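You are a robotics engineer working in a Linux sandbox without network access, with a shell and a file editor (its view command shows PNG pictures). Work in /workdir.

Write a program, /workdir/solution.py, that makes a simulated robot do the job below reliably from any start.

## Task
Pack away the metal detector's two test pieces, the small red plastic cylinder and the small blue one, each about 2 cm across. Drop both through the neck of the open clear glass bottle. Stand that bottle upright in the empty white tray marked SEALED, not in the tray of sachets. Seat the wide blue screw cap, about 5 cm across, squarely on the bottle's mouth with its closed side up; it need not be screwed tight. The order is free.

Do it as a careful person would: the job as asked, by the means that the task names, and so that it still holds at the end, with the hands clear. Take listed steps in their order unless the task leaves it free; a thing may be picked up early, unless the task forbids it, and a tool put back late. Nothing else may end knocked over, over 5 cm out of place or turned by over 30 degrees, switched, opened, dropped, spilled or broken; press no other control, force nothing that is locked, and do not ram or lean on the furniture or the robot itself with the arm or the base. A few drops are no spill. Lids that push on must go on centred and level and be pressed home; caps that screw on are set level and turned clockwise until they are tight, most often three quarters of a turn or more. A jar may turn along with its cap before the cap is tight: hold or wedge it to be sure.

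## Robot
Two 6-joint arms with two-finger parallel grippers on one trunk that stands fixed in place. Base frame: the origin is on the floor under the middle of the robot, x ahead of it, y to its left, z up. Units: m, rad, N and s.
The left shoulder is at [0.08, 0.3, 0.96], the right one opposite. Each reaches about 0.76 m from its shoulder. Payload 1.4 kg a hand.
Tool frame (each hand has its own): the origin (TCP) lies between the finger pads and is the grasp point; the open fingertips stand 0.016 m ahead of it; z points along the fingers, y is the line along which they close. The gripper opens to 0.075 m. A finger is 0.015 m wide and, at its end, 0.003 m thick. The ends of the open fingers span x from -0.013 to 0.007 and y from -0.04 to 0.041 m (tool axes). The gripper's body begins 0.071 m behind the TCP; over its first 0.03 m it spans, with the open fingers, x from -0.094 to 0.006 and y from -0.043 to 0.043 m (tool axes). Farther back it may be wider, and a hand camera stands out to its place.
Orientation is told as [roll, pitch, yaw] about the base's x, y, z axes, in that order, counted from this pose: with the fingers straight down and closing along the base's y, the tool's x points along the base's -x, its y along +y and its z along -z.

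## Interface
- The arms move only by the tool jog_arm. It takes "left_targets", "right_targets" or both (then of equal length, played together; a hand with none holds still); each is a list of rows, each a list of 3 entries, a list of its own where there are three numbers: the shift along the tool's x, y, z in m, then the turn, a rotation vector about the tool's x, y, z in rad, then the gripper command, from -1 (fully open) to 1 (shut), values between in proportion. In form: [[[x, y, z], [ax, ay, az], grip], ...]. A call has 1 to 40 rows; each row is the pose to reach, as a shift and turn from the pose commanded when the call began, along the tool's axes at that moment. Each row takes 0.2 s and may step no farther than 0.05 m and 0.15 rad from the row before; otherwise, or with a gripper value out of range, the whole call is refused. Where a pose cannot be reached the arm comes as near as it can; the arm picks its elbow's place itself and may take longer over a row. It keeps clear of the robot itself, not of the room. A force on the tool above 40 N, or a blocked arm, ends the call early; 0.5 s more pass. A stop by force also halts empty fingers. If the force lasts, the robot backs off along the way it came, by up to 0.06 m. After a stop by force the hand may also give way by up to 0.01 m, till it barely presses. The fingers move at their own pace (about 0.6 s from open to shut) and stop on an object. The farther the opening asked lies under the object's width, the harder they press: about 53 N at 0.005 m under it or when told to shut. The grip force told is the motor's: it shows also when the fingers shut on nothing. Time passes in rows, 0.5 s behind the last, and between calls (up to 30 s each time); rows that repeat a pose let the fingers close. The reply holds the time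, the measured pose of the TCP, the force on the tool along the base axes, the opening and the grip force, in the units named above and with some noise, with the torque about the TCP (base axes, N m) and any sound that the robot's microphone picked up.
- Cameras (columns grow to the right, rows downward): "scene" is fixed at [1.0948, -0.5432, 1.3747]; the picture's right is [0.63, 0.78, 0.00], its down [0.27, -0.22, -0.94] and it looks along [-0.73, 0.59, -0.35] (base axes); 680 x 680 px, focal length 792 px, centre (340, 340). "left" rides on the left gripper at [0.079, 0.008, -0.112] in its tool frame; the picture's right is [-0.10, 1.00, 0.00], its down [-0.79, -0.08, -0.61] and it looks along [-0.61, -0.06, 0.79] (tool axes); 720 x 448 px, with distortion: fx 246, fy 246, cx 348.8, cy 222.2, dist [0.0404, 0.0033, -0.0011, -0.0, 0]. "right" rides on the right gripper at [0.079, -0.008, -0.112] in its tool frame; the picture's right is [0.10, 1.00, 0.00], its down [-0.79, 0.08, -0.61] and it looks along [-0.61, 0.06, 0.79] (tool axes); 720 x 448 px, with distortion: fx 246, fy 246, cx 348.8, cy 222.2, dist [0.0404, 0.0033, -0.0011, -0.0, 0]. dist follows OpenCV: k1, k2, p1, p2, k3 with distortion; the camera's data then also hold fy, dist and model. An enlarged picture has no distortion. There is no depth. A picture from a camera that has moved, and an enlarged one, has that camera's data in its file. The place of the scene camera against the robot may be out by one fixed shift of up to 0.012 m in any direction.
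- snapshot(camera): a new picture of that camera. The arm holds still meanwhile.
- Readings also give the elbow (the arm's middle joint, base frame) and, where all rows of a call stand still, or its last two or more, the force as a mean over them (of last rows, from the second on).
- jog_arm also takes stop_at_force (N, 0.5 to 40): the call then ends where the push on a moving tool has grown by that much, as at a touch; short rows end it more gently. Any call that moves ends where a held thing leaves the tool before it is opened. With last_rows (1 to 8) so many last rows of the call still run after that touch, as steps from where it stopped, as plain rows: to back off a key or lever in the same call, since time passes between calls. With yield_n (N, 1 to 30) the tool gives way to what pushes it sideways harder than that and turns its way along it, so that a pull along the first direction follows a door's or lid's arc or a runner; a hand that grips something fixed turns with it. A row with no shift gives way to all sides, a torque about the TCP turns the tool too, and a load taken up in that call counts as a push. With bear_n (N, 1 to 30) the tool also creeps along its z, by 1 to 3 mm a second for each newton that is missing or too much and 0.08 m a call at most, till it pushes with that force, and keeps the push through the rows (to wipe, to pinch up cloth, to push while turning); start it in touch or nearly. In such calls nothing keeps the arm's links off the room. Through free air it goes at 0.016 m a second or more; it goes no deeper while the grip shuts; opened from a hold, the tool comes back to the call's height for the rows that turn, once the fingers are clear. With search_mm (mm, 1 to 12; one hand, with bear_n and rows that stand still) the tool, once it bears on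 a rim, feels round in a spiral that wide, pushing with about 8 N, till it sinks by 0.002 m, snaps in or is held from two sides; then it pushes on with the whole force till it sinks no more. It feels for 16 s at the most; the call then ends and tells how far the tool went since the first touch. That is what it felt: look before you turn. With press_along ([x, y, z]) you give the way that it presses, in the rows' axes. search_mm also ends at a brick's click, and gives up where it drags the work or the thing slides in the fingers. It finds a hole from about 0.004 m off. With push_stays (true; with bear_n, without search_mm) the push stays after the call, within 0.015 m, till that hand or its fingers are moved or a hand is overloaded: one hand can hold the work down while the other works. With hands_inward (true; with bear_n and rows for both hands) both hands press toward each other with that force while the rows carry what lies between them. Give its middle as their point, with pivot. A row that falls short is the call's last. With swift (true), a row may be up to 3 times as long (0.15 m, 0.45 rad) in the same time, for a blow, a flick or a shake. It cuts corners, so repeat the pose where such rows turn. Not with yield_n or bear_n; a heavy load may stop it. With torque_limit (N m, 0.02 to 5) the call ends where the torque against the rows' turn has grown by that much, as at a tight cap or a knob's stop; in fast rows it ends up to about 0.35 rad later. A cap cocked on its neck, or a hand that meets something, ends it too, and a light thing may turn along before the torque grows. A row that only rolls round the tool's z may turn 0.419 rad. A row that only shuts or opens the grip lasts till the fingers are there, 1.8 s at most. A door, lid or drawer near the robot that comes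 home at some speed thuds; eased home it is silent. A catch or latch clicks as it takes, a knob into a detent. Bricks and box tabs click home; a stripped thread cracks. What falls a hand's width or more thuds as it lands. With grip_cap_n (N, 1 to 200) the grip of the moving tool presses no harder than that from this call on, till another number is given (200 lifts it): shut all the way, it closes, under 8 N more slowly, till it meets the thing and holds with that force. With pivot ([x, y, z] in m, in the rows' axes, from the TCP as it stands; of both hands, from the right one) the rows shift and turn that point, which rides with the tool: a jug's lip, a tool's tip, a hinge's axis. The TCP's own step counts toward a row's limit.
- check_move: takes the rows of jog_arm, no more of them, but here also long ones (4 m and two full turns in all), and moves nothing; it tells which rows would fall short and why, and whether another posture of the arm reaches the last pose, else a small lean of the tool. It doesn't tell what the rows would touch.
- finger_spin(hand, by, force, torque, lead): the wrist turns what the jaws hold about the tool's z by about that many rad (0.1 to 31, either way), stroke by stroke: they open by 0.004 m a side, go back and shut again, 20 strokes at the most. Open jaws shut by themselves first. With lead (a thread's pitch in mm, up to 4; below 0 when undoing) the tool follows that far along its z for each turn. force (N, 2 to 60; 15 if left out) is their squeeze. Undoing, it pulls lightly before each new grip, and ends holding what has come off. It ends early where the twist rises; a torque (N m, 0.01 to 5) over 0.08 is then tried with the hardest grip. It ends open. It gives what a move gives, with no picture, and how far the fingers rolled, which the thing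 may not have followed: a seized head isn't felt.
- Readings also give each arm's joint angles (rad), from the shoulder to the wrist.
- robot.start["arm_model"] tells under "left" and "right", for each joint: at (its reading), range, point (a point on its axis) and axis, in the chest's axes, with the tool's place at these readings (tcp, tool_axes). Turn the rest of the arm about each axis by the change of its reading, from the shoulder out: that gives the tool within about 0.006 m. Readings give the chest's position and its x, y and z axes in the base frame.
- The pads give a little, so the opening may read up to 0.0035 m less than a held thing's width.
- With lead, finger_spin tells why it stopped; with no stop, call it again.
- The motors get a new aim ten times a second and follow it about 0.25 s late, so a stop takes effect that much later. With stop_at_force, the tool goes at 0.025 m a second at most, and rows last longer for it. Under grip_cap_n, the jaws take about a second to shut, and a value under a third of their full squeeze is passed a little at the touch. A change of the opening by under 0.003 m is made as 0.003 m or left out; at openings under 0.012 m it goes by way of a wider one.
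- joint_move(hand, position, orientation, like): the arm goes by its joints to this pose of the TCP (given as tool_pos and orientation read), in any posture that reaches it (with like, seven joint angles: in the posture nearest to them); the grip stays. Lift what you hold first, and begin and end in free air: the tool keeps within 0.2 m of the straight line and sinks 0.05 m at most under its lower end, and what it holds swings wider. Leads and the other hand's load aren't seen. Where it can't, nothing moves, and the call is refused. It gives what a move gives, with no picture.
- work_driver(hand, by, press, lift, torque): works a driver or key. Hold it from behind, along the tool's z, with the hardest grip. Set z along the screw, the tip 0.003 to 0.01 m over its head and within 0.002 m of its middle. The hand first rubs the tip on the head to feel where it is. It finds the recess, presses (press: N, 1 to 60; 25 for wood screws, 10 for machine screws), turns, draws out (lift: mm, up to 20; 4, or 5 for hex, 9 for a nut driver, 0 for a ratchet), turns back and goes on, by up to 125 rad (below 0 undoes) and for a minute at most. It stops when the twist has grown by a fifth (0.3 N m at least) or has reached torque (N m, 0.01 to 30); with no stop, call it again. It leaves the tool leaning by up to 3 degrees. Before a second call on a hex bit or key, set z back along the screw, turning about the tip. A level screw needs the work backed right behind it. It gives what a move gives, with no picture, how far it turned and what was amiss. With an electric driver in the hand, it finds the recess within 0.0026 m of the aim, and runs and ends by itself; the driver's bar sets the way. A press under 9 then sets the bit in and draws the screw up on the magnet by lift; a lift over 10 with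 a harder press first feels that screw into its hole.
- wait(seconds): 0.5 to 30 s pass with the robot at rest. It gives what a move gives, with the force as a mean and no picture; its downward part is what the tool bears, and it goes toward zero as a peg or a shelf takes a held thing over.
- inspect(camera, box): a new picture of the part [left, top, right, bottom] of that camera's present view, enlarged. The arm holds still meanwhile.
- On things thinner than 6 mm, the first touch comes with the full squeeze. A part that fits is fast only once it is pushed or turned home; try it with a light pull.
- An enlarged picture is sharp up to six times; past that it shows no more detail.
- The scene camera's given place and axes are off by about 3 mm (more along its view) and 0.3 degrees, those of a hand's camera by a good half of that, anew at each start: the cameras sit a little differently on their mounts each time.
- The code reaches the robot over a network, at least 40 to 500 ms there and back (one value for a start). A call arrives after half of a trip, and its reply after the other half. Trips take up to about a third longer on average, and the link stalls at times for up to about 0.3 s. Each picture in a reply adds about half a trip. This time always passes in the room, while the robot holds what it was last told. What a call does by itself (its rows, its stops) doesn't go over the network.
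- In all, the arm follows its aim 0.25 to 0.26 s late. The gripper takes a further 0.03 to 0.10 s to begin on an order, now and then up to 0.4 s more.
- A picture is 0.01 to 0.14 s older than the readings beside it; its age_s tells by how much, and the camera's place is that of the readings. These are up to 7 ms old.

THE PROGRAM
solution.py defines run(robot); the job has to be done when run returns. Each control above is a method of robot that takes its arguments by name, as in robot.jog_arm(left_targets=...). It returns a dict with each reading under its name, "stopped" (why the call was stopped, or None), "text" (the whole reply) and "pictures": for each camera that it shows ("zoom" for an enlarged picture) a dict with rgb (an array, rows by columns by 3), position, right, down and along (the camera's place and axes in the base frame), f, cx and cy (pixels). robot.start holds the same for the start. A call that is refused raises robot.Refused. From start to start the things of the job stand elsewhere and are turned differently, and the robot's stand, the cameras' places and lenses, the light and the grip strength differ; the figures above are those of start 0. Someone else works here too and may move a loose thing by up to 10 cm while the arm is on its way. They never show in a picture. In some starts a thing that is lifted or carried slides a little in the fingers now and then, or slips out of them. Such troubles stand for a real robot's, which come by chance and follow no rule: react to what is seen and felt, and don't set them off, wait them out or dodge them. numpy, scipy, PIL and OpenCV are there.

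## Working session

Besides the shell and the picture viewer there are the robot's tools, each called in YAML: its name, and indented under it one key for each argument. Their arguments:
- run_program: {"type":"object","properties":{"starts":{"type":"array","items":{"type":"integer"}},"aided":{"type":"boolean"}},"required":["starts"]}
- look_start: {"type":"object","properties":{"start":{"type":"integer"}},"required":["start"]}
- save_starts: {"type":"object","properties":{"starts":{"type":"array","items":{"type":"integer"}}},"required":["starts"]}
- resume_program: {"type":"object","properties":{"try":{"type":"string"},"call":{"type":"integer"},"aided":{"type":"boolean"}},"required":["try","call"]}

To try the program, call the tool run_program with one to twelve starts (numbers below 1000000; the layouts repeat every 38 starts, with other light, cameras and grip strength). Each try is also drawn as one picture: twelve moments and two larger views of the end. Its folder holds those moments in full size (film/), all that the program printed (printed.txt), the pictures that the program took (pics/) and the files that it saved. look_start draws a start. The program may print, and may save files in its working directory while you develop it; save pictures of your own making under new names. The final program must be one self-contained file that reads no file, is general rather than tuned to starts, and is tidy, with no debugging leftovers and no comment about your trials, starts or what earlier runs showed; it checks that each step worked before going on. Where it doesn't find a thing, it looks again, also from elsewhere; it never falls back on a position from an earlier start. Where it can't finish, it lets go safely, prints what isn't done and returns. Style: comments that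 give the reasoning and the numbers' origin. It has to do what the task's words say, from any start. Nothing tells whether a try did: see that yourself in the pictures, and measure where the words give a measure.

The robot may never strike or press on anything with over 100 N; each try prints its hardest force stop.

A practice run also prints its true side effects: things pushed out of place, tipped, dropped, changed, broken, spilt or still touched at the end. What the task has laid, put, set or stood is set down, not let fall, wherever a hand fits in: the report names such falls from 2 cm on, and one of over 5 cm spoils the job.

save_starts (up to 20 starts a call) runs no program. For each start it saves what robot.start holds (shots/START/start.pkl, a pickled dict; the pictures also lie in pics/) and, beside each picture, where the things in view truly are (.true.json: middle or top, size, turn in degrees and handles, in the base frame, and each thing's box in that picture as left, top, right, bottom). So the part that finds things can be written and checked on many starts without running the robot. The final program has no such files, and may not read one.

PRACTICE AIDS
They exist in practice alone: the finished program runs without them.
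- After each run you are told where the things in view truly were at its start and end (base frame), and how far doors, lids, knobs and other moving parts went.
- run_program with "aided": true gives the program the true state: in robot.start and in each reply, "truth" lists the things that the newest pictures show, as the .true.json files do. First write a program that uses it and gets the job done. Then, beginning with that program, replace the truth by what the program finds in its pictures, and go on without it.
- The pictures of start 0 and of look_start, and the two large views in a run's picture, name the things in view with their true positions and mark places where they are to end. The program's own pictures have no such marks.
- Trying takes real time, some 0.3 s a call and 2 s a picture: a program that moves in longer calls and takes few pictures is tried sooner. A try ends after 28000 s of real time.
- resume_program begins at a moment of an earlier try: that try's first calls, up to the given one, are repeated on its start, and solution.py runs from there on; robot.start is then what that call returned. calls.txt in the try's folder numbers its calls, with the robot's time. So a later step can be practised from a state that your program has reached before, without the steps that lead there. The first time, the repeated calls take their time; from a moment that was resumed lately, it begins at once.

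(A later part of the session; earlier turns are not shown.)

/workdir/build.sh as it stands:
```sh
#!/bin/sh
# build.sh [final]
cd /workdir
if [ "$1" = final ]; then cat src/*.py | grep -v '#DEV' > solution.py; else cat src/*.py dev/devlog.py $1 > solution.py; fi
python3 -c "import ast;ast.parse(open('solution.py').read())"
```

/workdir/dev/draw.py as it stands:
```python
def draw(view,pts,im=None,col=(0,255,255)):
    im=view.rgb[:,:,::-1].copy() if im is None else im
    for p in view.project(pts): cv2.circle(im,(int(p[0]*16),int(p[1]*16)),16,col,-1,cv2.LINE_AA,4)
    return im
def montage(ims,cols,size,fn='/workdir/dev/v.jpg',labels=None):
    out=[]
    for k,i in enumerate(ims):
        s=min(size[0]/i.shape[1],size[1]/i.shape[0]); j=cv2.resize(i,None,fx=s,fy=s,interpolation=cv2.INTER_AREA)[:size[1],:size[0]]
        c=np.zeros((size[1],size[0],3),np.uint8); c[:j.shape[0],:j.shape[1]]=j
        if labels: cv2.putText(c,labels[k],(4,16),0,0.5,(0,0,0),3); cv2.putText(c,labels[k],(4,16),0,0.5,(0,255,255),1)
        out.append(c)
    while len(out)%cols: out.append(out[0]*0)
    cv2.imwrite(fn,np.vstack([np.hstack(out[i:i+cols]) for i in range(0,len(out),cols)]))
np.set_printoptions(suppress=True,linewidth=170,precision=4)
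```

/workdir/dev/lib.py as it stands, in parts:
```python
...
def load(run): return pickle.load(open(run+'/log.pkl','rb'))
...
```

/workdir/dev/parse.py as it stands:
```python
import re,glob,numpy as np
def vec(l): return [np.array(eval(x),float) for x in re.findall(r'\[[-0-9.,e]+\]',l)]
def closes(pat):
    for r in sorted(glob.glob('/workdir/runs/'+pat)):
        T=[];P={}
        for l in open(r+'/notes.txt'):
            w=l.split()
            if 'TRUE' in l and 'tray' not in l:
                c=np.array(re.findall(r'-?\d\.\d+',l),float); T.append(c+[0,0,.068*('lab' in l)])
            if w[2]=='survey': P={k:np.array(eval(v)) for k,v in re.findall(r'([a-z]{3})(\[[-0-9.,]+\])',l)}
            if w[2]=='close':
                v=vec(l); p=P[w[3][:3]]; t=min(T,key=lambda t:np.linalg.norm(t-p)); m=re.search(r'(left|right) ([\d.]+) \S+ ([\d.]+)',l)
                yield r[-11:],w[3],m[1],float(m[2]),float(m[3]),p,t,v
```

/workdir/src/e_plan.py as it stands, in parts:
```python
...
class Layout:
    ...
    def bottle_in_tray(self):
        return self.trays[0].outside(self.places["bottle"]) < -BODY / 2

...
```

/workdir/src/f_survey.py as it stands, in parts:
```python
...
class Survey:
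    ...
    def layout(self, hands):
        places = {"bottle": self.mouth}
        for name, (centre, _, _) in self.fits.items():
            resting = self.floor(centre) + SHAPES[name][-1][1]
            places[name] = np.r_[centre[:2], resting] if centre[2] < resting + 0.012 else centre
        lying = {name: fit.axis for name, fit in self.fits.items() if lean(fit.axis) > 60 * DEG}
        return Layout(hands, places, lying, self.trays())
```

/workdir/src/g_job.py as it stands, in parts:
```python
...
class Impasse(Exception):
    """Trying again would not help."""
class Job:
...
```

```bash
cd /workdir && mkdir -p dev/src_lying && cp src/*.py dev/src_lying/ && for f in a_head b_view c_search f_survey; do cp dev/src_v3/$f.py src/$f.py; done && ./build.sh && ls runs | tail -12 && cat dev/devlog.py && for s in 22 93; do echo == $s; grep -n -A16 '^.*grip bottle' runs/039_start$s/notes.txt | cut -c1-170; done
```

```text
037_start20
037_start22
037_start26
037_start93
038_start117
038_start22
038_start26
038_start93
039_start19
039_start22
039_start24
039_start93

import pickle, traceback
np.set_printoptions(suppress=True,linewidth=200,precision=3)
LOG=[]; STATE={'calls':0,'t':0,'truth':{}}
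def vd(v):
    d=dict(v.__dict__); d['open']=v.open.copy(); return d
def fmt(x):
    if isinstance(x,(float,np.floating)): return '%.3f'%x
    if isinstance(x,np.ndarray): return str(x.round(1 if np.abs(x).max()>1.5 else 4 if x.ndim==0 else 3).tolist()).replace(' ','')
    if isinstance(x,(list,tuple)): return '('+' '.join(map(fmt,x))+')'
    if isinstance(x,dict): return ' '.join(k[:3]+fmt(v) for k,v in x.items())
    return str(x)
def note(tag,*a,view=None,fits=None):
    open('notes.txt','a').write('%d t%.0f %s %s\n'%(STATE['calls'],STATE['t'],tag,' '.join(map(fmt,a))))
    if view is not None: LOG.append((tag,STATE['calls'],a[0],vd(view),[tuple(f) for f in fits or []]))
class Spy:
    def __init__(s,r): s.r=r; s.start=r.start; s.Refused=r.Refused
    def __getattr__(s,k):
        def f(**kw):
            r=getattr(s.r,k)(**kw); STATE['calls']+=1; STATE['t']=r.get('time',STATE['t'])
            ex=[l for l in r['text'].split('\n') if not l.startswith(('left_','right_','chest','time')) and 'joints allow' not in l]
            if ex and k=='jog_arm': note('TEXT',ex)
            if k=='snapshot':
              for t in r.get('truth',[]):
                if t['name'] in('test piece','cap','lab bottle','tray'):
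                    key=(t['name'],tuple(t['centre']),t['tilt'])
                    if key not in STATE['truth']: STATE['truth'][key]=1; note('  TRUE',*key)
            return r
        return f
_run=run
def run(robot):
    try: _run(Spy(robot))
    except Exception: print(traceback.format_exc()[-1500:])
    pickle.dump(LOG,open('log.pkl','wb'))
== 22
39:32 t43 grip bottle 0.0368 [-0.115,0.072,1.193] [-2.0,6.7,-0.5]
40-33 t43   TRUE lab bottle (0.665 0.024 0.948) 0
41-34 t43 trayq 0.531 [0.548,-0.26,0.92]
42-34 t43 tray [0.548,-0.26,0.92] [0.544,-0.258,0.92]
43-35 t54 . r 38 [0.541,-0.263,1.043] [-5.1,1.5,-27.0] [-2.9,89.6,0.2] 0.0364
44-36 t55 . r 2 [0.538,-0.263,1.051] [-8.1,1.4,-18.7] [0.6,59.8,-1.2] 0.0364
45-37 t56 . r 1 [0.539,-0.264,1.048] [-7.2,0.9,-16.4] [0.6,62.8,-1.2] 0.0364
46-38 t57 . r 1 [0.539,-0.263,1.046] [-7.3,1.1,-13.9] [0.6,61.8,-1.2] 0.0364
47-39 t58 . r 1 [0.539,-0.264,1.04] [-7.6,1.0,-14.4] [0.6,61.8,-1.2] 0.0364
48-40 t59 . r 1 [0.538,-0.264,1.034] [-8.4,1.0,-15.4] [0.6,61.8,-1.2] 0.0364
49-41 t60 . r 1 [0.538,-0.264,1.03] [-8.2,0.8,-15.3] [0.6,61.8,-1.2] 0.0364
50-42 t61 . r 1 [0.538,-0.264,1.024] [-8.8,0.9,-15.7] [0.6,62.8,-1.2] 0.0364
51-43 t62 . r 1 [0.538,-0.264,1.02] [-8.4,0.7,-14.8] [0.6,61.8,-1.2] 0.0364
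52-44 t63 . r 1 [0.537,-0.264,1.014] [-9.0,0.8,-15.6] [0.6,61.8,-1.2] 0.0364
53-45 t64 . r 1 [0.538,-0.264,1.013] [-7.9,0.9,-11.4] [-0.3,48.9,-3.0] 0.0364
54-46 t65 . r 1 [0.54,-0.264,1.013] [-6.5,0.5,-6.9] [1.3,37.8,-1.4] 0.0364
55-47 t66 . r 1 [0.541,-0.264,1.012] [-5.3,0.9,-2.3] [2.1,25.8,-0.6] 0.0364
== 93
43:36 t39 grip bottle 0.0363 [0.86,0.381,1.324] [1.8,6.1,-2.8]
44-37 t39   TRUE lab bottle (0.647 0.138 0.948) 0
45-38 t39 trayq 0.632 [0.564,-0.146,0.92]
46-38 t39 tray [0.564,-0.146,0.92] [0.564,-0.143,0.92]
47-39 t49 . l 36 [0.562,-0.123,1.052] [-2.6,4.6,-23.9] [43.1,52.4,5.4] 0.0359
48-40 t50 . l 2 [0.562,-0.123,1.056] [-2.2,4.5,-20.2] [37.2,47.3,5.2] 0.0359
49-41 t51 . l 1 [0.562,-0.124,1.046] [-3.0,4.0,-24.3] [46.9,56.9,4.3] 0.0359
50-42 t52 . l 1 [0.561,-0.123,1.027] [-3.4,5.0,-38.6] [63.3,76.5,4.0] 0.0359
51-43 t53 . l 1 [0.562,-0.124,1.026] [-2.3,4.1,-34.3] [56.4,67.7,3.5] 0.0359
52-44 t54 . l 1 [0.563,-0.125,1.026] [-1.8,2.5,-29.6] [47.9,58.7,2.3] 0.0359
53-45 t54 . l 1 [0.563,-0.125,1.026] [-1.3,2.6,-24.7] [40.3,49.1,2.8] 0.0359
54-46 t55 . l 1 [0.565,-0.127,1.026] [0.0,1.3,-20.0] [31.0,38.2,3.6] 0.0359
55-47 t56 . l 1 [0.564,-0.127,1.025] [-0.5,1.3,-15.3] [25.0,31.1,3.1] 0.0359
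56-48 t57 . l 1 [0.565,-0.126,1.025] [0.3,1.6,-10.9] [16.9,21.8,3.7] 0.0359
57-49 t58 . l 1 [0.565,-0.126,1.024] [0.6,1.7,-6.3] [9.8,13.1,3.2] 0.0359
58-50 t58 . l 1 [0.567,-0.126,1.024] [2.0,1.7,-2.0] [4.0,7.0,4.8] 0.0359
59-50 t58 lower [-20.2,-24.3,-38.6,-34.3,-29.6,-24.7,-20.0,-15.3,-10.9,-6.3,-2.0] 12.007
```

```bash
cd /workdir && ls runs/039_start22 runs/039_start22/film && cat runs/039_start22/calls.txt | sed -n 30,40p | cut -c1-200; cat dev/t_short.py; cat dev/lib.py
```

```text
runs/039_start22:
calls.txt
film
film.png
log.pkl
notes.txt
pics
printed.txt
solution.py

runs/039_start22/film:
00_0s.png
01_11s.png
02_16s.png
03_23s.png
04_34s.png
05_41s.png
06_54s.png
07_59s.png
08_70s.png
09_77s.png
10_83s.png
11_92s.png
30 40.7 s jog_arm
31 41.7 s jog_arm
32 43.3 s jog_arm
33 43.6 s snapshot
34 43.9 s snapshot
35 54.0 s jog_arm
36 55.2 s jog_arm
37 56.1 s jog_arm
38 57.1 s jog_arm
39 58.1 s jog_arm
40 59.1 s jog_arm

_ne=Job.next_errand
def ne(self):
    if self.layout.bottle_in_tray(): raise Impasse('test')
    return _ne(self)
Job.next_errand=ne
import pickle,time,glob,sys,os,json
for f in sorted(glob.glob('/workdir/src/*.py'))+['/workdir/dev/draw.py']: exec(compile(open(f).read(),f,'exec'))
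def mk(d):
    v=View.__new__(View); v.__dict__.update(d); v.open=v.open.copy(); return v
def last(start): return sorted(glob.glob(f'/workdir/runs/*_start{start}'))[-1]
def load(run): return pickle.load(open(run+'/log.pkl','rb'))
def note(*a,**k): pass
```

run_program:
  starts: [163,164,165,177,174,169,171,176,152,155,159,172]

```text
start 163: the program ran to its end; ended at 365 s after 287 calls; force stops 0; side effects: none; picture: runs/040_start163/film.png
truly, at the start (base frame, m): test piece middle [0.548, 0.196, 0.891], turned -64.0 degrees; lab bottle middle [0.689, 0.224, 0.948], turned 96.0 degrees; test piece middle [0.553, 0.105, 0.891], turned 6.0 degrees; tray middle [0.624, -0.107, 0.9], turned 54.0 degrees; cap middle [0.58, 0.265, 0.893], turned 90.0 degrees; powder sachet middle [0.577, 0.467, 0.896], turned 87.0 degrees; desiccant canister middle [0.629, -0.381, 0.894], turned 80.0 degrees; desiccant canister middle [0.628, -0.422, 0.894], turned -72.0 degrees; desiccant dish middle [0.65, -0.4, 0.891], turned 90.0 degrees; desiccant canister middle [0.671, -0.381, 0.894], turned 66.0 degrees; powder sachet middle [0.577, 0.534, 0.888], turned 93.0 degrees; powder sachet middle [0.577, 0.534, 0.896], turned 90.0 degrees; tray middle [0.62, 0.5, 0.895], turned -90.0 degrees; desiccant canister middle [0.671, -0.421, 0.894], turned -154.0 degrees; powder sachet middle [0.665, 0.465, 0.888], turned 89.0 degrees; powder sachet middle [0.665, 0.465, 0.896], turned 90.0 degrees
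truly, at the end (base frame, m): lab bottle middle [0.591, -0.116, 0.952], turned 65.0 degrees; tray middle [0.624, -0.107, 0.9], turned 54.0 degrees; cap middle [0.591, -0.116, 1.017], turned 53.0 degrees
Done.

start 164: the program ran to its end; ended at 373 s after 307 calls; force stops 0; side effects: none; picture: runs/040_start164/film.png
truly, at the start (base frame, m): test piece middle [0.673, 0.036, 0.891], turned -19.0 degrees; lab bottle middle [0.711, 0.148, 0.948], turned 176.0 degrees; test piece middle [0.585, 0.057, 0.891], turned -145.0 degrees; tray middle [0.68, -0.177, 0.9], turned -122.0 degrees; cap middle [0.63, 0.132, 0.893], turned 90.0 degrees; powder sachet middle [0.629, 0.396, 0.888], turned 89.0 degrees; powder sachet middle [0.627, 0.467, 0.896], turned 87.0 degrees; powder sachet middle [0.627, 0.467, 0.888], turned 88.0 degrees; desiccant canister middle [0.678, -0.422, 0.894], turned -72.0 degrees; desiccant dish middle [0.7, -0.4, 0.891], turned 90.0 degrees; powder sachet middle [0.627, 0.534, 0.896], turned 90.0 degrees; powder sachet middle [0.627, 0.534, 0.888], turned 93.0 degrees; powder sachet middle [0.714, 0.396, 0.896], turned 92.0 degrees; tray middle [0.67, 0.5, 0.895], turned -90.0 degrees; desiccant canister middle [0.721, -0.421, 0.894], turned -154.0 degrees; powder sachet middle [0.715, 0.465, 0.896], turned 90.0 degrees
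truly, at the end (base frame, m): lab bottle middle [0.637, -0.196, 0.952], turned 141.0 degrees; tray middle [0.68, -0.177, 0.9], turned -122.0 degrees; cap middle [0.637, -0.196, 1.017], turned 60.0 degrees
truly, parts that move: metal detector reject flap turns from 0 (shut) to 50 (open) degrees: -0 at the start, -0 to -0 on the way, -0 at the end
Done.

start 165: the program ran to its end; ended at 404 s after 269 calls; force stops 0; side effects: none; picture: runs/040_start165/film.png
truly, at the start (base frame, m): test piece middle [0.658, 0.072, 0.891], turned -85.0 degrees; lab bottle middle [0.72, 0.099, 0.948], turned 180.0 degrees; test piece middle [0.591, 0.134, 0.891], turned 117.0 degrees; tray middle [0.653, -0.178, 0.9], turned 73.0 degrees; cap middle [0.63, 0.206, 0.893], turned 90.0 degrees; powder sachet middle [0.627, 0.417, 0.896], turned 87.0 degrees; powder sachet middle [0.627, 0.484, 0.888], turned 93.0 degrees; powder sachet middle [0.627, 0.484, 0.896], turned 90.0 degrees; tray middle [0.67, 0.45, 0.895], turned -90.0 degrees; desiccant canister middle [0.679, -0.431, 0.894], turned 80.0 degrees; desiccant canister middle [0.678, -0.472, 0.894], turned -72.0 degrees; powder sachet middle [0.715, 0.415, 0.888], turned 89.0 degrees; powder sachet middle [0.715, 0.415, 0.896], turned 90.0 degrees; desiccant dish middle [0.7, -0.45, 0.891], turned 90.0 degrees; powder sachet middle [0.626, 0.553, 0.888], turned 91.0 degrees; desiccant canister middle [0.721, -0.431, 0.894], turned 66.0 degrees
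truly, at the end (base frame, m): lab bottle middle [0.64, -0.146, 0.952], turned 159.0 degrees; tray middle [0.653, -0.178, 0.9], turned 73.0 degrees; cap middle [0.64, -0.146, 1.017], turned 56.0 degrees
truly, parts that move: metal detector reject flap turns from 0 (shut) to 50 (open) degrees: -0 at the start, -0 to -0 on the way, -0 at the end; tag printer print key slides from 0 (shut) to 3 (open) mm: -0 at the start, -0 to -0 on the way, -0 at the end; metal detector main switch turns from 0 (shut) to 90 (open) degrees: 0 at the start, 0 to 0 on the way, 0 at the end
Done.

start 177: the program ran to its end; ended at 391 s after 290 calls; force stops 0; side effects: none; picture: runs/040_start177/film.png
truly, at the start (base frame, m): test piece middle [0.644, 0.122, 0.891], turned 41.0 degrees; lab bottle middle [0.753, 0.102, 0.948], turned 178.0 degrees; test piece middle [0.597, 0.108, 0.891], turned 86.0 degrees; tray middle [0.666, -0.139, 0.9], turned 60.0 degrees; cap middle [0.63, 0.211, 0.893], turned 90.0 degrees; powder sachet middle [0.629, 0.346, 0.888], turned 89.0 degrees; powder sachet middle [0.627, 0.417, 0.896], turned 87.0 degrees; powder sachet middle [0.627, 0.484, 0.888], turned 93.0 degrees; powder sachet middle [0.627, 0.484, 0.896], turned 90.0 degrees; desiccant canister middle [0.679, -0.431, 0.894], turned 80.0 degrees; tray middle [0.67, 0.45, 0.895], turned -90.0 degrees; powder sachet middle [0.714, 0.346, 0.896], turned 92.0 degrees; desiccant canister middle [0.678, -0.472, 0.894], turned -72.0 degrees; desiccant dish middle [0.7, -0.45, 0.891], turned 90.0 degrees; powder sachet middle [0.715, 0.415, 0.896], turned 90.0 degrees; powder sachet middle [0.626, 0.553, 0.888], turned 91.0 degrees
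truly, at the end (base frame, m): lab bottle middle [0.625, -0.164, 0.952], turned 155.0 degrees; tray middle [0.666, -0.139, 0.9], turned 60.0 degrees; cap middle [0.625, -0.164, 1.017], turned 59.0 degrees
truly, parts that move: metal detector reject flap turns from 0 (shut) to 50 (open) degrees: -0 at the start, -0 to -0 on the way, -0 at the end; tag printer print key slides from 0 (shut) to 3 (open) mm: -0 at the start, -0 to -0 on the way, -0 at the end; metal detector main switch turns from 0 (shut) to 90 (open) degrees: 0 at the start, 0 to 0 on the way, 0 at the end
Done.

start 174: the program ran to its end; ended at 254 s after 195 calls; force stops 0; side effects: none; picture: runs/040_start174/film.png
truly, at the start (base frame, m): test piece middle [0.581, -0.023, 0.891], turned -174.0 degrees; lab bottle middle [0.664, 0.025, 0.948], turned 63.0 degrees; test piece middle [0.486, 0.043, 0.891], turned 144.0 degrees; tray middle [0.545, -0.259, 0.9], turned -164.0 degrees; cap middle [0.53, 0.162, 0.893], turned 90.0 degrees; powder sachet middle [0.529, 0.296, 0.888], turned 89.0 degrees; powder sachet middle [0.527, 0.367, 0.888], turned 88.0 degrees; powder sachet middle [0.527, 0.367, 0.896], turned 87.0 degrees; powder sachet middle [0.527, 0.434, 0.888], turned 93.0 degrees; powder sachet middle [0.527, 0.434, 0.896], turned 90.0 degrees; tray middle [0.57, 0.4, 0.895], turned -90.0 degrees; powder sachet middle [0.614, 0.296, 0.896], turned 92.0 degrees; powder sachet middle [0.615, 0.365, 0.888], turned 89.0 degrees; powder sachet middle [0.615, 0.365, 0.896], turned 90.0 degrees; powder sachet middle [0.526, 0.503, 0.888], turned 91.0 degrees; powder sachet middle [0.614, 0.434, 0.888], turned 89.0 degrees
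truly, at the end (base frame, m): lab bottle middle [0.538, -0.265, 0.952], turned 39.0 degrees; tray middle [0.545, -0.259, 0.9], turned -164.0 degrees; cap middle [0.538, -0.265, 1.017], turned 50.0 degrees
truly, parts that move: metal detector reject flap turns from 0 (shut) to 50 (open) degrees: -0 at the start, -0 to -0 on the way, -0 at the end; metal detector main switch turns from 0 (shut) to 90 (open) degrees: 0 at the start, 0 to 0 on the way, 0 at the end; metal detector reset button slides from 0 (shut) to 3 (open) mm: -0 at the start, -0 to -0 on the way, -0 at the end
Done.

start 169: the program ran to its end; ended at 242 s after 203 calls; force stops 0; side effects: none; picture: runs/040_start169/film.png
truly, at the start (base frame, m): test piece middle [0.491, 0.02, 0.891], turned -6.0 degrees; lab bottle middle [0.646, 0.137, 0.948], turned -109.0 degrees; test piece middle [0.466, 0.116, 0.891], turned 36.0 degrees; tray middle [0.561, -0.144, 0.9], turned 87.0 degrees; cap middle [0.48, 0.22, 0.893], turned 90.0 degrees; desiccant canister middle [0.529, -0.331, 0.894], turned 80.0 degrees; powder sachet middle [0.479, 0.446, 0.888], turned 89.0 degrees; desiccant canister middle [0.528, -0.372, 0.894], turned -72.0 degrees; desiccant dish middle [0.55, -0.35, 0.891], turned 90.0 degrees; desiccant canister middle [0.571, -0.331, 0.894], turned 66.0 degrees; desiccant canister middle [0.571, -0.371, 0.894], turned -154.0 degrees; powder sachet middle [0.477, 0.517, 0.888], turned 88.0 degrees; powder sachet middle [0.477, 0.517, 0.896], turned 87.0 degrees; powder sachet middle [0.564, 0.446, 0.888], turned 92.0 degrees; powder sachet middle [0.564, 0.446, 0.896], turned 92.0 degrees; pill bottle middle [0.53, -0.53, 0.929], turned 46.0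 degrees
truly, at the end (base frame, m): lab bottle middle [0.566, -0.118, 0.952], turned -132.0 degrees; tray middle [0.561, -0.144, 0.9], turned 87.0 degrees; cap middle [0.566, -0.118, 1.017], turned 58.0 degrees
truly, parts that move: metal detector reject flap turns from 0 (shut) to 50 (open) degrees: -0 at the start, -0 to -0 on the way, -0 at the end; metal detector main switch turns from 0 (shut) to 90 (open) degrees: 0 at the start, 0 to 0 on the way, 0 at the end; metal detector reset button slides from 0 (shut) to 3 (open) mm: -0 at the start, -0 to -0 on the way, -0 at the end; capsule counter count dial turns from 0 (shut) to 180 (open) degrees: 0 at the start, 0 to 0 on the way, 0 at the end
Done.

start 171: the program ran to its end; ended at 400 s after 328 calls; force stops 0; side effects: none; picture: runs/040_start171/film.png
truly, at the start (base frame, m): test piece middle [0.738, 0.077, 0.891], turned -84.0 degrees; lab bottle middle [0.749, 0.187, 0.948], turned 153.0 degrees; test piece middle [0.587, 0.214, 0.891], turned -48.0 degrees; tray middle [0.674, -0.087, 0.9], turned -114.0 degrees; cap middle [0.63, 0.267, 0.893], turned 90.0 degrees; powder sachet middle [0.627, 0.467, 0.888], turned 88.0 degrees; powder sachet middle [0.627, 0.467, 0.896], turned 87.0 degrees; desiccant canister middle [0.679, -0.381, 0.894], turned 80.0 degrees; desiccant canister middle [0.678, -0.422, 0.894], turned -72.0 degrees; desiccant dish middle [0.7, -0.4, 0.891], turned 90.0 degrees; powder sachet middle [0.627, 0.534, 0.888], turned 93.0 degrees; powder sachet middle [0.627, 0.534, 0.896], turned 90.0 degrees; desiccant canister middle [0.721, -0.381, 0.894], turned 66.0 degrees; tray middle [0.67, 0.5, 0.895], turned -90.0 degrees; desiccant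 canister middle [0.721, -0.421, 0.894], turned -154.0 degrees; powder sachet middle [0.715, 0.465, 0.888], turned 89.0 degrees
truly, at the end (base frame, m): lab bottle middle [0.645, -0.091, 0.952], turned 128.0 degrees; tray middle [0.673, -0.087, 0.9], turned -114.0 degrees; cap middle [0.645, -0.091, 1.017], turned 58.0 degrees
truly, parts that move: metal detector reject flap turns from 0 (shut) to 50 (open) degrees: -0 at the start, -0 to -0 on the way, -0 at the end; tag printer print key slides from 0 (shut) to 3 (open) mm: -0 at the start, -0 to -0 on the way, -0 at the end; metal detector main switch turns from 0 (shut) to 90 (open) degrees: 0 at the start, 0 to 0 on the way, 0 at the end
Done.

start 176: the program ran to its end; ended at 247 s after 221 calls; force stops 0; side effects: none; picture: runs/040_start176/film.png
truly, at the start (base frame, m): test piece middle [0.498, -0.05, 0.891], turned -69.0 degrees; lab bottle middle [0.681, -0.056, 0.948], turned -71.0 degrees; test piece middle [0.55, -0.053, 0.891], turned 48.0 degrees; tray middle [0.584, -0.232, 0.9], turned -85.0 degrees; cap middle [0.53, 0.08, 0.893], turned 90.0 degrees; powder sachet middle [0.529, 0.346, 0.888], turned 89.0 degrees; powder sachet middle [0.527, 0.417, 0.888], turned 88.0 degrees; powder sachet middle [0.527, 0.417, 0.896], turned 87.0 degrees; powder sachet middle [0.614, 0.346, 0.896], turned 92.0 degrees; powder sachet middle [0.527, 0.484, 0.888], turned 93.0 degrees; powder sachet middle [0.527, 0.484, 0.896], turned 90.0 degrees; desiccant canister middle [0.579, -0.431, 0.894], turned 80.0 degrees; tray middle [0.57, 0.45, 0.895], turned -90.0 degrees; powder sachet middle [0.615, 0.415, 0.888], turned 89.0 degrees; powder sachet middle [0.615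, 0.415, 0.896], turned 90.0 degrees; desiccant canister middle [0.578, -0.472, 0.894], turned -72.0 degrees
truly, at the end (base frame, m): lab bottle middle [0.575, -0.23, 0.952], turned -85.0 degrees; tray middle [0.584, -0.232, 0.9], turned -85.0 degrees; cap middle [0.575, -0.23, 1.017], turned 58.0 degrees
truly, parts that move: metal detector main switch turns from 0 (shut) to 90 (open) degrees: 0 at the start, 0 to 0 on the way, 0 at the end; metal detector reject flap turns from 0 (shut) to 50 (open) degrees: -0 at the start, -0 to -0 on the way, -0 at the end; metal detector reset button slides from 0 (shut) to 3 (open) mm: -0 at the start, -0 to -0 on the way, -0 at the end
Done.

start 152: the program ran to its end; ended at 258 s after 199 calls; force stops 0; side effects: none; picture: runs/040_start152/film.png
truly, at the start (base frame, m): test piece middle [0.497, 0.08, 0.891], turned 21.0 degrees; lab bottle middle [0.671, 0.116, 0.948], turned -23.0 degrees; test piece middle [0.584, 0.028, 0.891], turned 2.0 degrees; tray middle [0.498, -0.136, 0.9], turned -160.0 degrees; cap middle [0.48, 0.224, 0.893], turned 90.0 degrees; powder sachet middle [0.477, 0.417, 0.896], turned 87.0 degrees; powder sachet middle [0.477, 0.484, 0.888], turned 93.0 degrees; powder sachet middle [0.477, 0.484, 0.896], turned 90.0 degrees; desiccant canister middle [0.529, -0.431, 0.894], turned 80.0 degrees; tray middle [0.52, 0.45, 0.895], turned -90.0 degrees; desiccant canister middle [0.528, -0.472, 0.894], turned -72.0 degrees; powder sachet middle [0.565, 0.415, 0.896], turned 90.0 degrees; desiccant dish middle [0.55, -0.45, 0.891], turned 90.0 degrees; desiccant canister middle [0.571, -0.431, 0.894], turned 66.0 degrees; powder sachet middle [0.476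, 0.553, 0.888], turned 91.0 degrees; desiccant canister middle [0.571, -0.471, 0.894], turned -154.0 degrees
truly, at the end (base frame, m): lab bottle middle [0.499, -0.132, 0.952], turned -51.0 degrees; tray middle [0.498, -0.136, 0.9], turned -160.0 degrees; cap middle [0.499, -0.132, 1.017], turned 60.0 degrees
truly, parts that move: metal detector reject flap turns from 0 (shut) to 50 (open) degrees: -0 at the start, -0 to -0 on the way, -0 at the end; tag printer print key slides from 0 (shut) to 3 (open) mm: -0 at the start, -0 to -0 on the way, -0 at the end; metal detector main switch turns from 0 (shut) to 90 (open) degrees: 0 at the start, 0 to 0 on the way, 0 at the end
Done.

start 155: the program ran to its end; ended at 232 s after 194 calls; force stops 0; side effects: none; picture: runs/040_start155/film.png
truly, at the start (base frame, m): test piece middle [0.614, -0.015, 0.891], turned 150.0 degrees; lab bottle middle [0.715, 0.084, 0.948], turned 108.0 degrees; test piece middle [0.478, 0.129, 0.891], turned -157.0 degrees; tray middle [0.545, -0.142, 0.9], turned 171.0 degrees; cap middle [0.53, 0.169, 0.893], turned 90.0 degrees; powder sachet middle [0.529, 0.296, 0.888], turned 89.0 degrees; powder sachet middle [0.527, 0.367, 0.888], turned 88.0 degrees; powder sachet middle [0.527, 0.367, 0.896], turned 87.0 degrees; powder sachet middle [0.527, 0.434, 0.888], turned 93.0 degrees; powder sachet middle [0.527, 0.434, 0.896], turned 90.0 degrees; tray middle [0.57, 0.4, 0.895], turned -90.0 degrees; powder sachet middle [0.614, 0.296, 0.896], turned 92.0 degrees; powder sachet middle [0.615, 0.365, 0.888], turned 89.0 degrees; powder sachet middle [0.615, 0.365, 0.896], turned 90.0 degrees; powder sachet middle [0.526, 0.503, 0.888],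 turned 91.0 degrees; powder sachet middle [0.614, 0.434, 0.888], turned 89.0 degrees
truly, at the end (base frame, m): lab bottle middle [0.546, -0.142, 0.952], turned 84.0 degrees; tray middle [0.545, -0.142, 0.9], turned 171.0 degrees; cap middle [0.546, -0.142, 1.017], turned 64.0 degrees
truly, parts that move: metal detector reject flap turns from 0 (shut) to 50 (open) degrees: -0 at the start, -0 to -0 on the way, -0 at the end
Done.

start 159: the program ran to its end; ended at 244 s after 207 calls; force stops 0; side effects: none; picture: runs/040_start159/film.png
truly, at the start (base frame, m): test piece middle [0.617, -0.049, 0.891], turned 119.0 degrees; lab bottle middle [0.66, 0.065, 0.948], turned 18.0 degrees; test piece middle [0.483, 0.083, 0.891], turned -61.0 degrees; tray middle [0.478, -0.184, 0.9], turned -99.0 degrees; cap middle [0.526, 0.15, 0.893], turned 90.0 degrees; powder sachet middle [0.477, 0.484, 0.896], turned 90.0 degrees; desiccant canister middle [0.529, -0.431, 0.894], turned 80.0 degrees; tray middle [0.52, 0.45, 0.895], turned -90.0 degrees; desiccant canister middle [0.528, -0.472, 0.894], turned -72.0 degrees; desiccant dish middle [0.55, -0.45, 0.891], turned 90.0 degrees; desiccant canister middle [0.571, -0.431, 0.894], turned 66.0 degrees; powder sachet middle [0.476, 0.553, 0.888], turned 91.0 degrees; powder sachet middle [0.564, 0.484, 0.888], turned 89.0 degrees; powder sachet middle [0.564, 0.484, 0.896], turned 89.0 degrees; desiccant canister middle [0.571, -0.471, 0.894], turned -154.0 degrees; powder sachet middle [0.561, 0.554, 0.888], turned 88.0 degrees
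truly, at the end (base frame, m): lab bottle middle [0.477, -0.187, 0.952], turned -9.0 degrees; tray middle [0.478, -0.184, 0.9], turned -99.0 degrees; cap middle [0.477, -0.187, 1.017], turned 59.0 degrees
truly, parts that move: metal detector reject flap turns from 0 (shut) to 50 (open) degrees: -0 at the start, -0 to -0 on the way, -0 at the end; metal detector main switch turns from 0 (shut) to 90 (open) degrees: 0 at the start, 0 to 0 on the way, 0 at the end; metal detector reset button slides from 0 (shut) to 3 (open) mm: -0 at the start, -0 to -0 on the way, -0 at the end
Done.

start 172: the program ran to its end; ended at 230 s after 199 calls; force stops 0; side effects: none; picture: runs/040_start172/film.png
truly, at the start (base frame, m): test piece middle [0.587, -0.033, 0.891], turned -99.0 degrees; lab bottle middle [0.765, 0.035, 0.948], turned 19.0 degrees; test piece middle [0.526, 0.057, 0.891], turned -171.0 degrees; tray middle [0.61, -0.199, 0.9], turned 156.0 degrees; cap middle [0.58, 0.149, 0.893], turned 90.0 degrees; powder sachet middle [0.579, 0.296, 0.888], turned 89.0 degrees; powder sachet middle [0.577, 0.367, 0.888], turned 88.0 degrees; powder sachet middle [0.577, 0.367, 0.896], turned 87.0 degrees; powder sachet middle [0.577, 0.434, 0.888], turned 93.0 degrees; powder sachet middle [0.577, 0.434, 0.896], turned 90.0 degrees; tray middle [0.62, 0.4, 0.895], turned -90.0 degrees; powder sachet middle [0.664, 0.296, 0.896], turned 92.0 degrees; powder sachet middle [0.576, 0.503, 0.888], turned 91.0 degrees; powder sachet middle [0.665, 0.365, 0.888], turned 89.0 degrees; powder sachet middle [0.665, 0.365, 0.896], turned 90.0 degrees; desiccant canister middle [0.629, -0.481, 0.894], turned 80.0 degrees
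truly, at the end (base frame, m): lab bottle middle [0.564, -0.175, 0.952], turned -4.0 degrees; tray middle [0.61, -0.199, 0.9], turned 157.0 degrees; cap middle [0.564, -0.175, 1.017], turned 60.0 degrees
truly, parts that move: metal detector reject flap turns from 0 (shut) to 50 (open) degrees: -0 at the start, -0 to -0 on the way, -0 at the end; metal detector main switch turns from 0 (shut) to 90 (open) degrees: 0 at the start, 0 to 0 on the way, 0 at the end; metal detector reset button slides from 0 (shut) to 3 (open) mm: -0 at the start, -0 to -0 on the way, -0 at the end; tag printer print key slides from 0 (shut) to 3 (open) mm: -0 at the start, -0 to -0 on the way, -0 at the end
Done.
```

```bash
cd /workdir && grep -h -E 'setback|TEXT' runs/040_start*/notes.txt | cut -c1-200 | sort | uniq -c | sort -rn | head; python3 dev/margins.py '040*' | tail -30; grep -A22 'grip bottle' runs/040_start172/notes.txt | cut -c1-150
```

```text
      1 99 t116 TEXT (heard: thud)
      1 98 t152 TEXT (heard: thud)
      1 94 t114 TEXT (heard: thud)
      1 94 t105 TEXT (heard: thud)
      1 93 t125 TEXT (heard: thud)
      1 91 t108 TEXT (heard: thud)
      1 89 t118 TEXT (heard: thud)
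      1 89 t116 TEXT (heard: thud)
      1 89 t115 TEXT (heard: thud)
      1 88 t108 TEXT (heard: thud)
152 bq0.54 cb0.63 c0.85 err6 h0.74 r0.56 tray0.43/0.42 g4 00000 in 1.2/0.9 1.1/0.8 low [11] w [0.6]
155 bq0.52 cb0.60 c0.91 err9 h0.81 r0.57 tray0.62/0.57 g5 00000 in 1.4/1.3 1.3/1.0 low [11] w [-1.2]
159 bq0.54 cb0.58 c0.85 err13 h0.70 r0.49 tray0.40/0.40 g4 00000 in 1.3/1.2 0.9/0.7 low [10] w [-1.1]
163 bq0.63 cb0.71 c0.85 err4 h0.73 r0.56 tray0.33/0.35 g3 0000000 in 1.3/1.2 1.1/1.1 low [13] w [-0.5]
164 bq0.60 cb0.50 c0.89 err8 h0.80 r0.61 tray0.32/0.33 g4 0000000 in 1.5/1.3 1.1/1.1 low [3, 8] w [0.0]
165 bq0.62 cb0.60 c0.90 err14 h0.70 r0.52 tray0.41/0.41 g3 000000 in 1.5/0.7 1.2/0.9 low [11] w [0.3]
169 bq0.56 cb0.60 c0.84 err5 h0.74 r0.41 tray0.30/0.32 g5 00000 in 1.4/0.7 1.0/1.0 low [13] w [0.1]
171 bq0.63 cb0.64 c0.90 err9 h0.76 r0.53 tray0.28/0.28 g14 00000000 in 1.3/1.2 1.1/0.8 low [12] w [0.7]
172 bq0.55 cb0.46 c0.94 err8 h0.81 r0.59 tray0.45/0.45 g3 00000 in 1.4/1.2 0.7/0.7 low [9] w [-0.8]
174 bq0.52 cb0.59 c0.95 err5 h0.68 r0.66 tray0.47/0.47 g5 00000 in 1.6/1.3 1.1/0.8 low [7] w [0.3]
176 bq0.53 cb0.65 c0.88 err4 h0.72 r0.56 tray0.44/0.44 g3 00000 in 1.2/0.6 1.3/1.2 low [] w [0.3, 0.3, 0.2]
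177 bq0.60 cb0.62 c0.89 err11 h0.83 r0.55 tray0.42/0.43 g4 0000000 in 1.4/1.3 1.1/0.6 low [12] w [0.0]
34 t40 grip bottle 0.0357 [0.431,-0.471,0.085] [-0.4,-5.6,-4.3]
36 t40 trayq 0.668 [0.61,-0.203,0.92]
36 t40 tray [0.61,-0.203,0.92] [0.613,-0.204,0.92]
37 t50 . l 32 [0.576,-0.182,1.076] [2.6,-1.0,-45.9] [71.4,82.4,0.3] 0.0357
38 t52 . l 7 [0.571,-0.178,1.036] [-2.1,3.2,-35.5] [55.5,66.2,0.2] 0.0357
39 t52 . l 1 [0.571,-0.178,1.037] [-2.1,2.8,-29.9] [53.9,63.7,0.1] 0.0357
40 t53 . l 1 [0.572,-0.178,1.039] [-0.7,3.5,-22.9] [47.1,55.6,0.8] 0.0357
41 t54 . l 1 [0.571,-0.178,1.035] [-2.0,2.7,-21.6] [49.8,58.8,-0.1] 0.0357
42 t55 . l 1 [0.572,-0.178,1.03] [-1.4,3.1,-22.2] [50.6,59.6,-0.0] 0.0357
43 t56 . l 1 [0.571,-0.178,1.025] [-2.1,3.3,-22.3] [48.8,58.6,-0.1] 0.0357
44 t56 . l 1 [0.571,-0.178,1.02] [-2.0,2.8,-21.9] [48.8,58.4,-0.1] 0.0357
45 t57 . l 1 [0.57,-0.179,1.018] [-2.6,2.5,-18.8] [43.5,52.2,-0.4] 0.0357
46 t58 . l 1 [0.571,-0.178,1.018] [-1.9,2.9,-14.2] [33.9,42.6,-1.8] 0.0357
47 t59 . l 1 [0.572,-0.179,1.018] [-1.2,2.5,-9.3] [28.3,35.1,-1.1] 0.0357
48 t60 . l 1 [0.572,-0.179,1.017] [-0.7,2.1,-4.7] [17.0,25.3,0.5] 0.0357
49 t60 . l 1 [0.573,-0.18,1.017] [-0.4,1.6,-0.2] [12.1,18.1,0.2] 0.0357
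49 t60 lower [-35.5,-29.9,-22.9,-21.6,-22.2,-22.3,-21.9,-18.8,-14.2,-9.3,-4.7,-0.2] 8.805
50 t62 . l 3 [0.573,-0.18,1.019] [-0.3,1.4,2.1] [5.1,11.9,-0.1] 0.0657
51 t63 . l 4 [0.567,-0.173,1.045] [2.5,-1.2,-4.3] [-5.9,-4.4,0.8] 0.0657
52 t65 . l 5 [0.534,-0.143,1.1] [-0.8,1.0,11.0] [-16.6,-17.0,-0.3] 0.0657
53 t69 . l 18 [0.321,0.249,1.32] [1.1,-1.0,0.4] [-5.9,-4.1,3.2] 0.0747
54 t70 .anchor [1.0,-0.9,0.5] [-5.9,-4.1,3.2]
58 t70 .sight red piece left ([0.439,0.448,0.881] [0.0,0.0,1.0] 0.502) [0.502]
```

View /workdir/runs/040_start172/film.png

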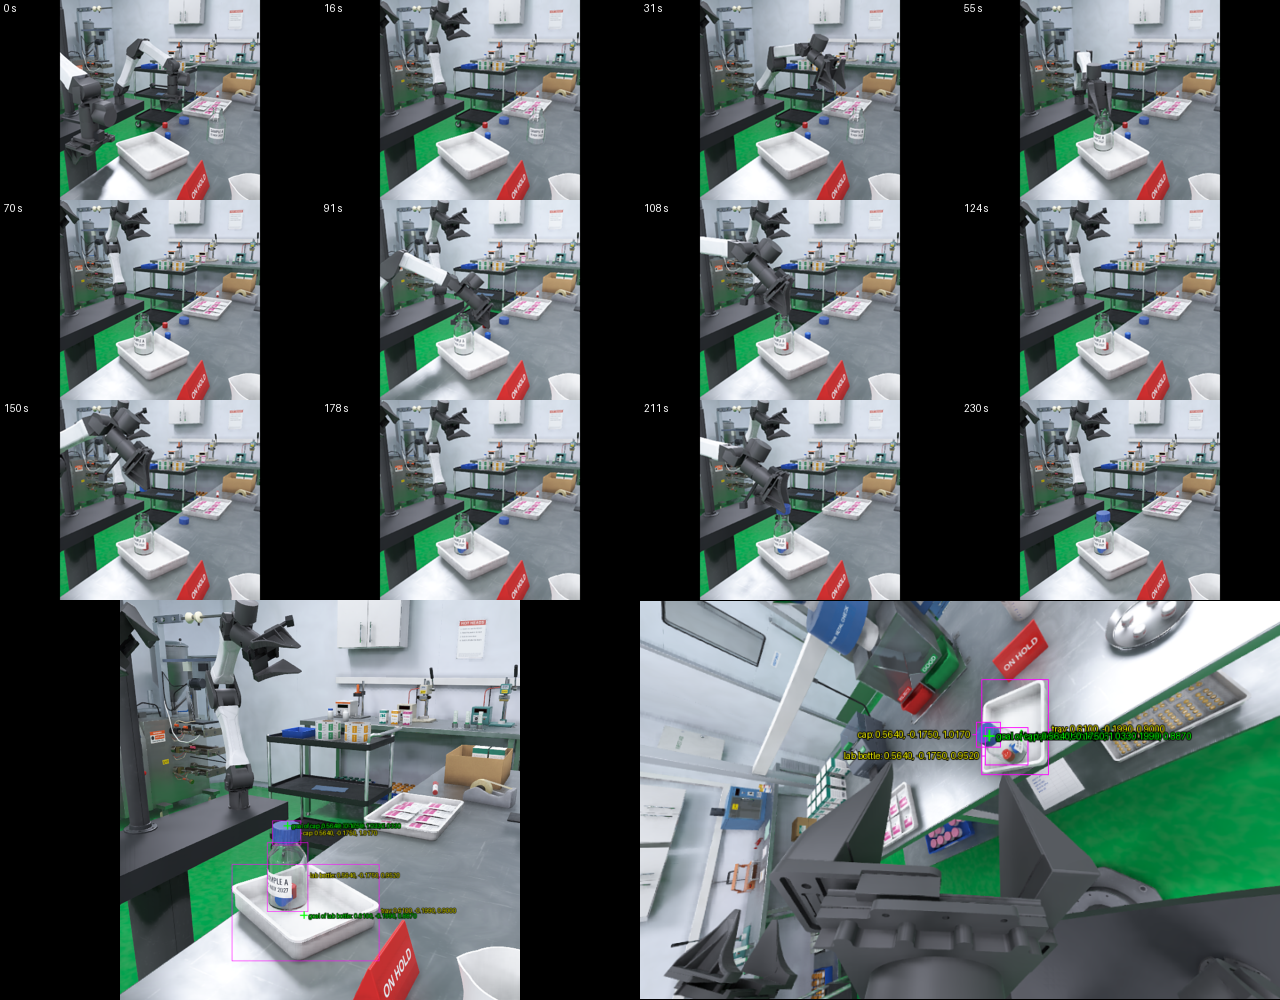

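```bash
cd /workdir && grep -h TEXT runs/040_start*/notes.txt | grep -v thud | head; grep -c thud runs/040_start*/notes.txt | tr '\n' ' '; ls shots | tr '\n' ' '; python3 - <<'E'
import json,glob
f=sorted(glob.glob('/workdir/shots/*/pics/*scene.true.json'))[0]
d=json.load(open(f))
d=d if isinstance(d,list) else d.get('things',d)
for t in d:
    if t['name']=='tray': print(t)
E
cat > dev/t_rows.py <<'E'

_ne=Job.next_errand
def ne(self):
    if self.layout.bottle_in_tray(): raise Impasse('test')
    return _ne(self)
Job.next_errand=ne
def truth(job,tag):
    r=job.scene.robot.snapshot(camera='scene')
    print(tag,[(t['name'],t['centre'],t.get('turn',t.get('yaw'))) for t in r['truth'] if t['name'] in('tray','lab bottle') and t['centre'][1]<0.3])
_carry=Job.carry
def carry(self,name,transfer):
    truth(self,'before'); w=_carry(self,name,transfer); truth(self,'carried'); return w
Job.carry=carry
_sd=Job.set_down
def sd(self,name,transfer):
    _sd(self,name,transfer); truth(self,'down')
Job.set_down=sd
E
./build.sh dev/t_rows.py
```

```text
runs/040_start152/notes.txt:2 runs/040_start155/notes.txt:1 runs/040_start159/notes.txt:2 runs/040_start163/notes.txt:2 runs/040_start164/notes.txt:2 runs/040_start165/notes.txt:2 runs/040_start169/notes.txt:2 runs/040_start171/notes.txt:2 runs/040_start172/notes.txt:2 runs/040_start174/notes.txt:2 runs/040_start176/notes.txt:2 runs/040_start177/notes.txt:2 0 1 10 11 12 13 14 15 16 17 18 19 2 3 4 5 6 7 8 9 {'name': 'tray', 'centre': [0.498, -0.136, 0.9], 'size': [0.2, 0.16, 0.04], 'yaw': -160.0, 'tilt': 0, 'foot_top_z': [0.88, 0.92], 'box': [165, 445, 410, 600]}
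{'name': 'tray', 'centre': [0.52, 0.45, 0.895], 'size': [0.3, 0.19, 0.03], 'yaw': -90.0, 'tilt': 0, 'foot_top_z': [0.88, 0.91], 'box': [506, 337, 680, 446]}
```

run_program:
  starts: [172,171]
  aided: true

```text
start 172: the program ran to its end; ended at 122 s after 118 calls; force stops 0; side effects: lab bottle/cap lies loose on lab bottle, it isn't pressed or screwed on; picture: runs/041_start172/film.png
truly, at the start (base frame, m): test piece middle [0.587, -0.033, 0.891], turned -99.0 degrees; lab bottle middle [0.765, 0.035, 0.948], turned 19.0 degrees; test piece middle [0.526, 0.057, 0.891], turned -171.0 degrees; tray middle [0.61, -0.199, 0.9], turned 156.0 degrees; cap middle [0.58, 0.149, 0.893], turned 90.0 degrees; powder sachet middle [0.579, 0.296, 0.888], turned 89.0 degrees; powder sachet middle [0.577, 0.367, 0.888], turned 88.0 degrees; powder sachet middle [0.577, 0.367, 0.896], turned 87.0 degrees; powder sachet middle [0.577, 0.434, 0.888], turned 93.0 degrees; powder sachet middle [0.577, 0.434, 0.896], turned 90.0 degrees; tray middle [0.62, 0.4, 0.895], turned -90.0 degrees; powder sachet middle [0.664, 0.296, 0.896], turned 92.0 degrees; powder sachet middle [0.576, 0.503, 0.888], turned 91.0 degrees; powder sachet middle [0.665, 0.365, 0.888], turned 89.0 degrees; powder sachet middle [0.665, 0.365, 0.896], turned 90.0 degrees; desiccant canister middle [0.629, -0.481, 0.894], turned 80.0 degrees
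truly, at the end (base frame, m): test piece middle [0.587, -0.033, 0.891], turned -99.0 degrees; lab bottle middle [0.604, -0.198, 0.952], turned 0.0 degrees; test piece middle [0.526, 0.057, 0.891], turned -171.0 degrees; tray middle [0.61, -0.199, 0.9], turned 156.0 degrees; cap middle [0.58, 0.149, 0.893], turned 90.0 degrees
truly, parts that move: metal detector reject flap turns from 0 (shut) to 50 (open) degrees: -0 at the start, -0 to -0 on the way, -0 at the end; metal detector main switch turns from 0 (shut) to 90 (open) degrees: 0 at the start, 0 to 0 on the way, 0 at the end; metal detector reset button slides from 0 (shut) to 3 (open) mm: -0 at the start, -0 to -0 on the way, -0 at the end; tag printer print key slides from 0 (shut) to 3 (open) mm: -0 at the start, -0 to -0 on the way, -0 at the end
before [('lab bottle', [0.765, 0.035, 0.948], 19.0), ('tray', [0.61, -0.199, 0.9], 156.0)]
Trying again: stopped in row 25 (left hand): the held thing left the tool; the commanded pose is now the measured one.
before [('lab bottle', [0.669, -0.077, 0.948], 10.0), ('tray', [0.61, -0.199, 0.9], 156.0)]
carried [('lab bottle', [0.603, -0.198, 0.978], 0.0), ('tray', [0.61, -0.199, 0.9], 156.0)]
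down [('lab bottle', [0.604, -0.198, 0.952], 0.0), ('tray', [0.61, -0.199, 0.9], 156.0)]
Giving up: test.
Not done: the red piece is not in the bottle; the blue piece is not in the bottle; the cap is not seated.

start 171: the program ran to its end; ended at 81 s after 70 calls; force stops 0; side effects: lab bottle/cap lies loose on lab bottle, it isn't pressed or screwed on; picture: runs/041_start171/film.png
truly, at the start (base frame, m): test piece middle [0.738, 0.077, 0.891], turned -84.0 degrees; lab bottle middle [0.749, 0.187, 0.948], turned 153.0 degrees; test piece middle [0.587, 0.214, 0.891], turned -48.0 degrees; tray middle [0.674, -0.087, 0.9], turned -114.0 degrees; cap middle [0.63, 0.267, 0.893], turned 90.0 degrees; powder sachet middle [0.627, 0.467, 0.888], turned 88.0 degrees; powder sachet middle [0.627, 0.467, 0.896], turned 87.0 degrees; desiccant canister middle [0.679, -0.381, 0.894], turned 80.0 degrees; desiccant canister middle [0.678, -0.422, 0.894], turned -72.0 degrees; desiccant dish middle [0.7, -0.4, 0.891], turned 90.0 degrees; powder sachet middle [0.627, 0.534, 0.888], turned 93.0 degrees; powder sachet middle [0.627, 0.534, 0.896], turned 90.0 degrees; desiccant canister middle [0.721, -0.381, 0.894], turned 66.0 degrees; tray middle [0.67, 0.5, 0.895], turned -90.0 degrees; desiccant canister middle [0.721, -0.421, 0.894], turned -154.0 degrees; powder sachet middle [0.715, 0.465, 0.888], turned 89.0 degrees
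truly, at the end (base frame, m): test piece middle [0.738, 0.077, 0.891], turned -84.0 degrees; lab bottle middle [0.642, -0.09, 0.952], turned 128.0 degrees; test piece middle [0.587, 0.214, 0.891], turned -48.0 degrees; tray middle [0.674, -0.087, 0.9], turned -114.0 degrees; cap middle [0.63, 0.267, 0.893], turned 90.0 degrees
truly, parts that move: metal detector reject flap turns from 0 (shut) to 50 (open) degrees: -0 at the start, -0 to -0 on the way, -0 at the end; tag printer print key slides from 0 (shut) to 3 (open) mm: -0 at the start, -0 to -0 on the way, -0 at the end; metal detector main switch turns from 0 (shut) to 90 (open) degrees: 0 at the start, 0 to 0 on the way, 0 at the end
before [('lab bottle', [0.749, 0.187, 0.948], 153.0), ('tray', [0.674, -0.087, 0.9], -114.0)]
carried [('lab bottle', [0.643, -0.088, 1.026], 129.0), ('tray', [0.674, -0.087, 0.9], -114.0)]
down [('lab bottle', [0.642, -0.09, 0.952], 128.0), ('tray', [0.674, -0.087, 0.9], -114.0)]
Giving up: test.
Not done: the red piece is not in the bottle; the blue piece is not in the bottle; the cap is not seated.
```

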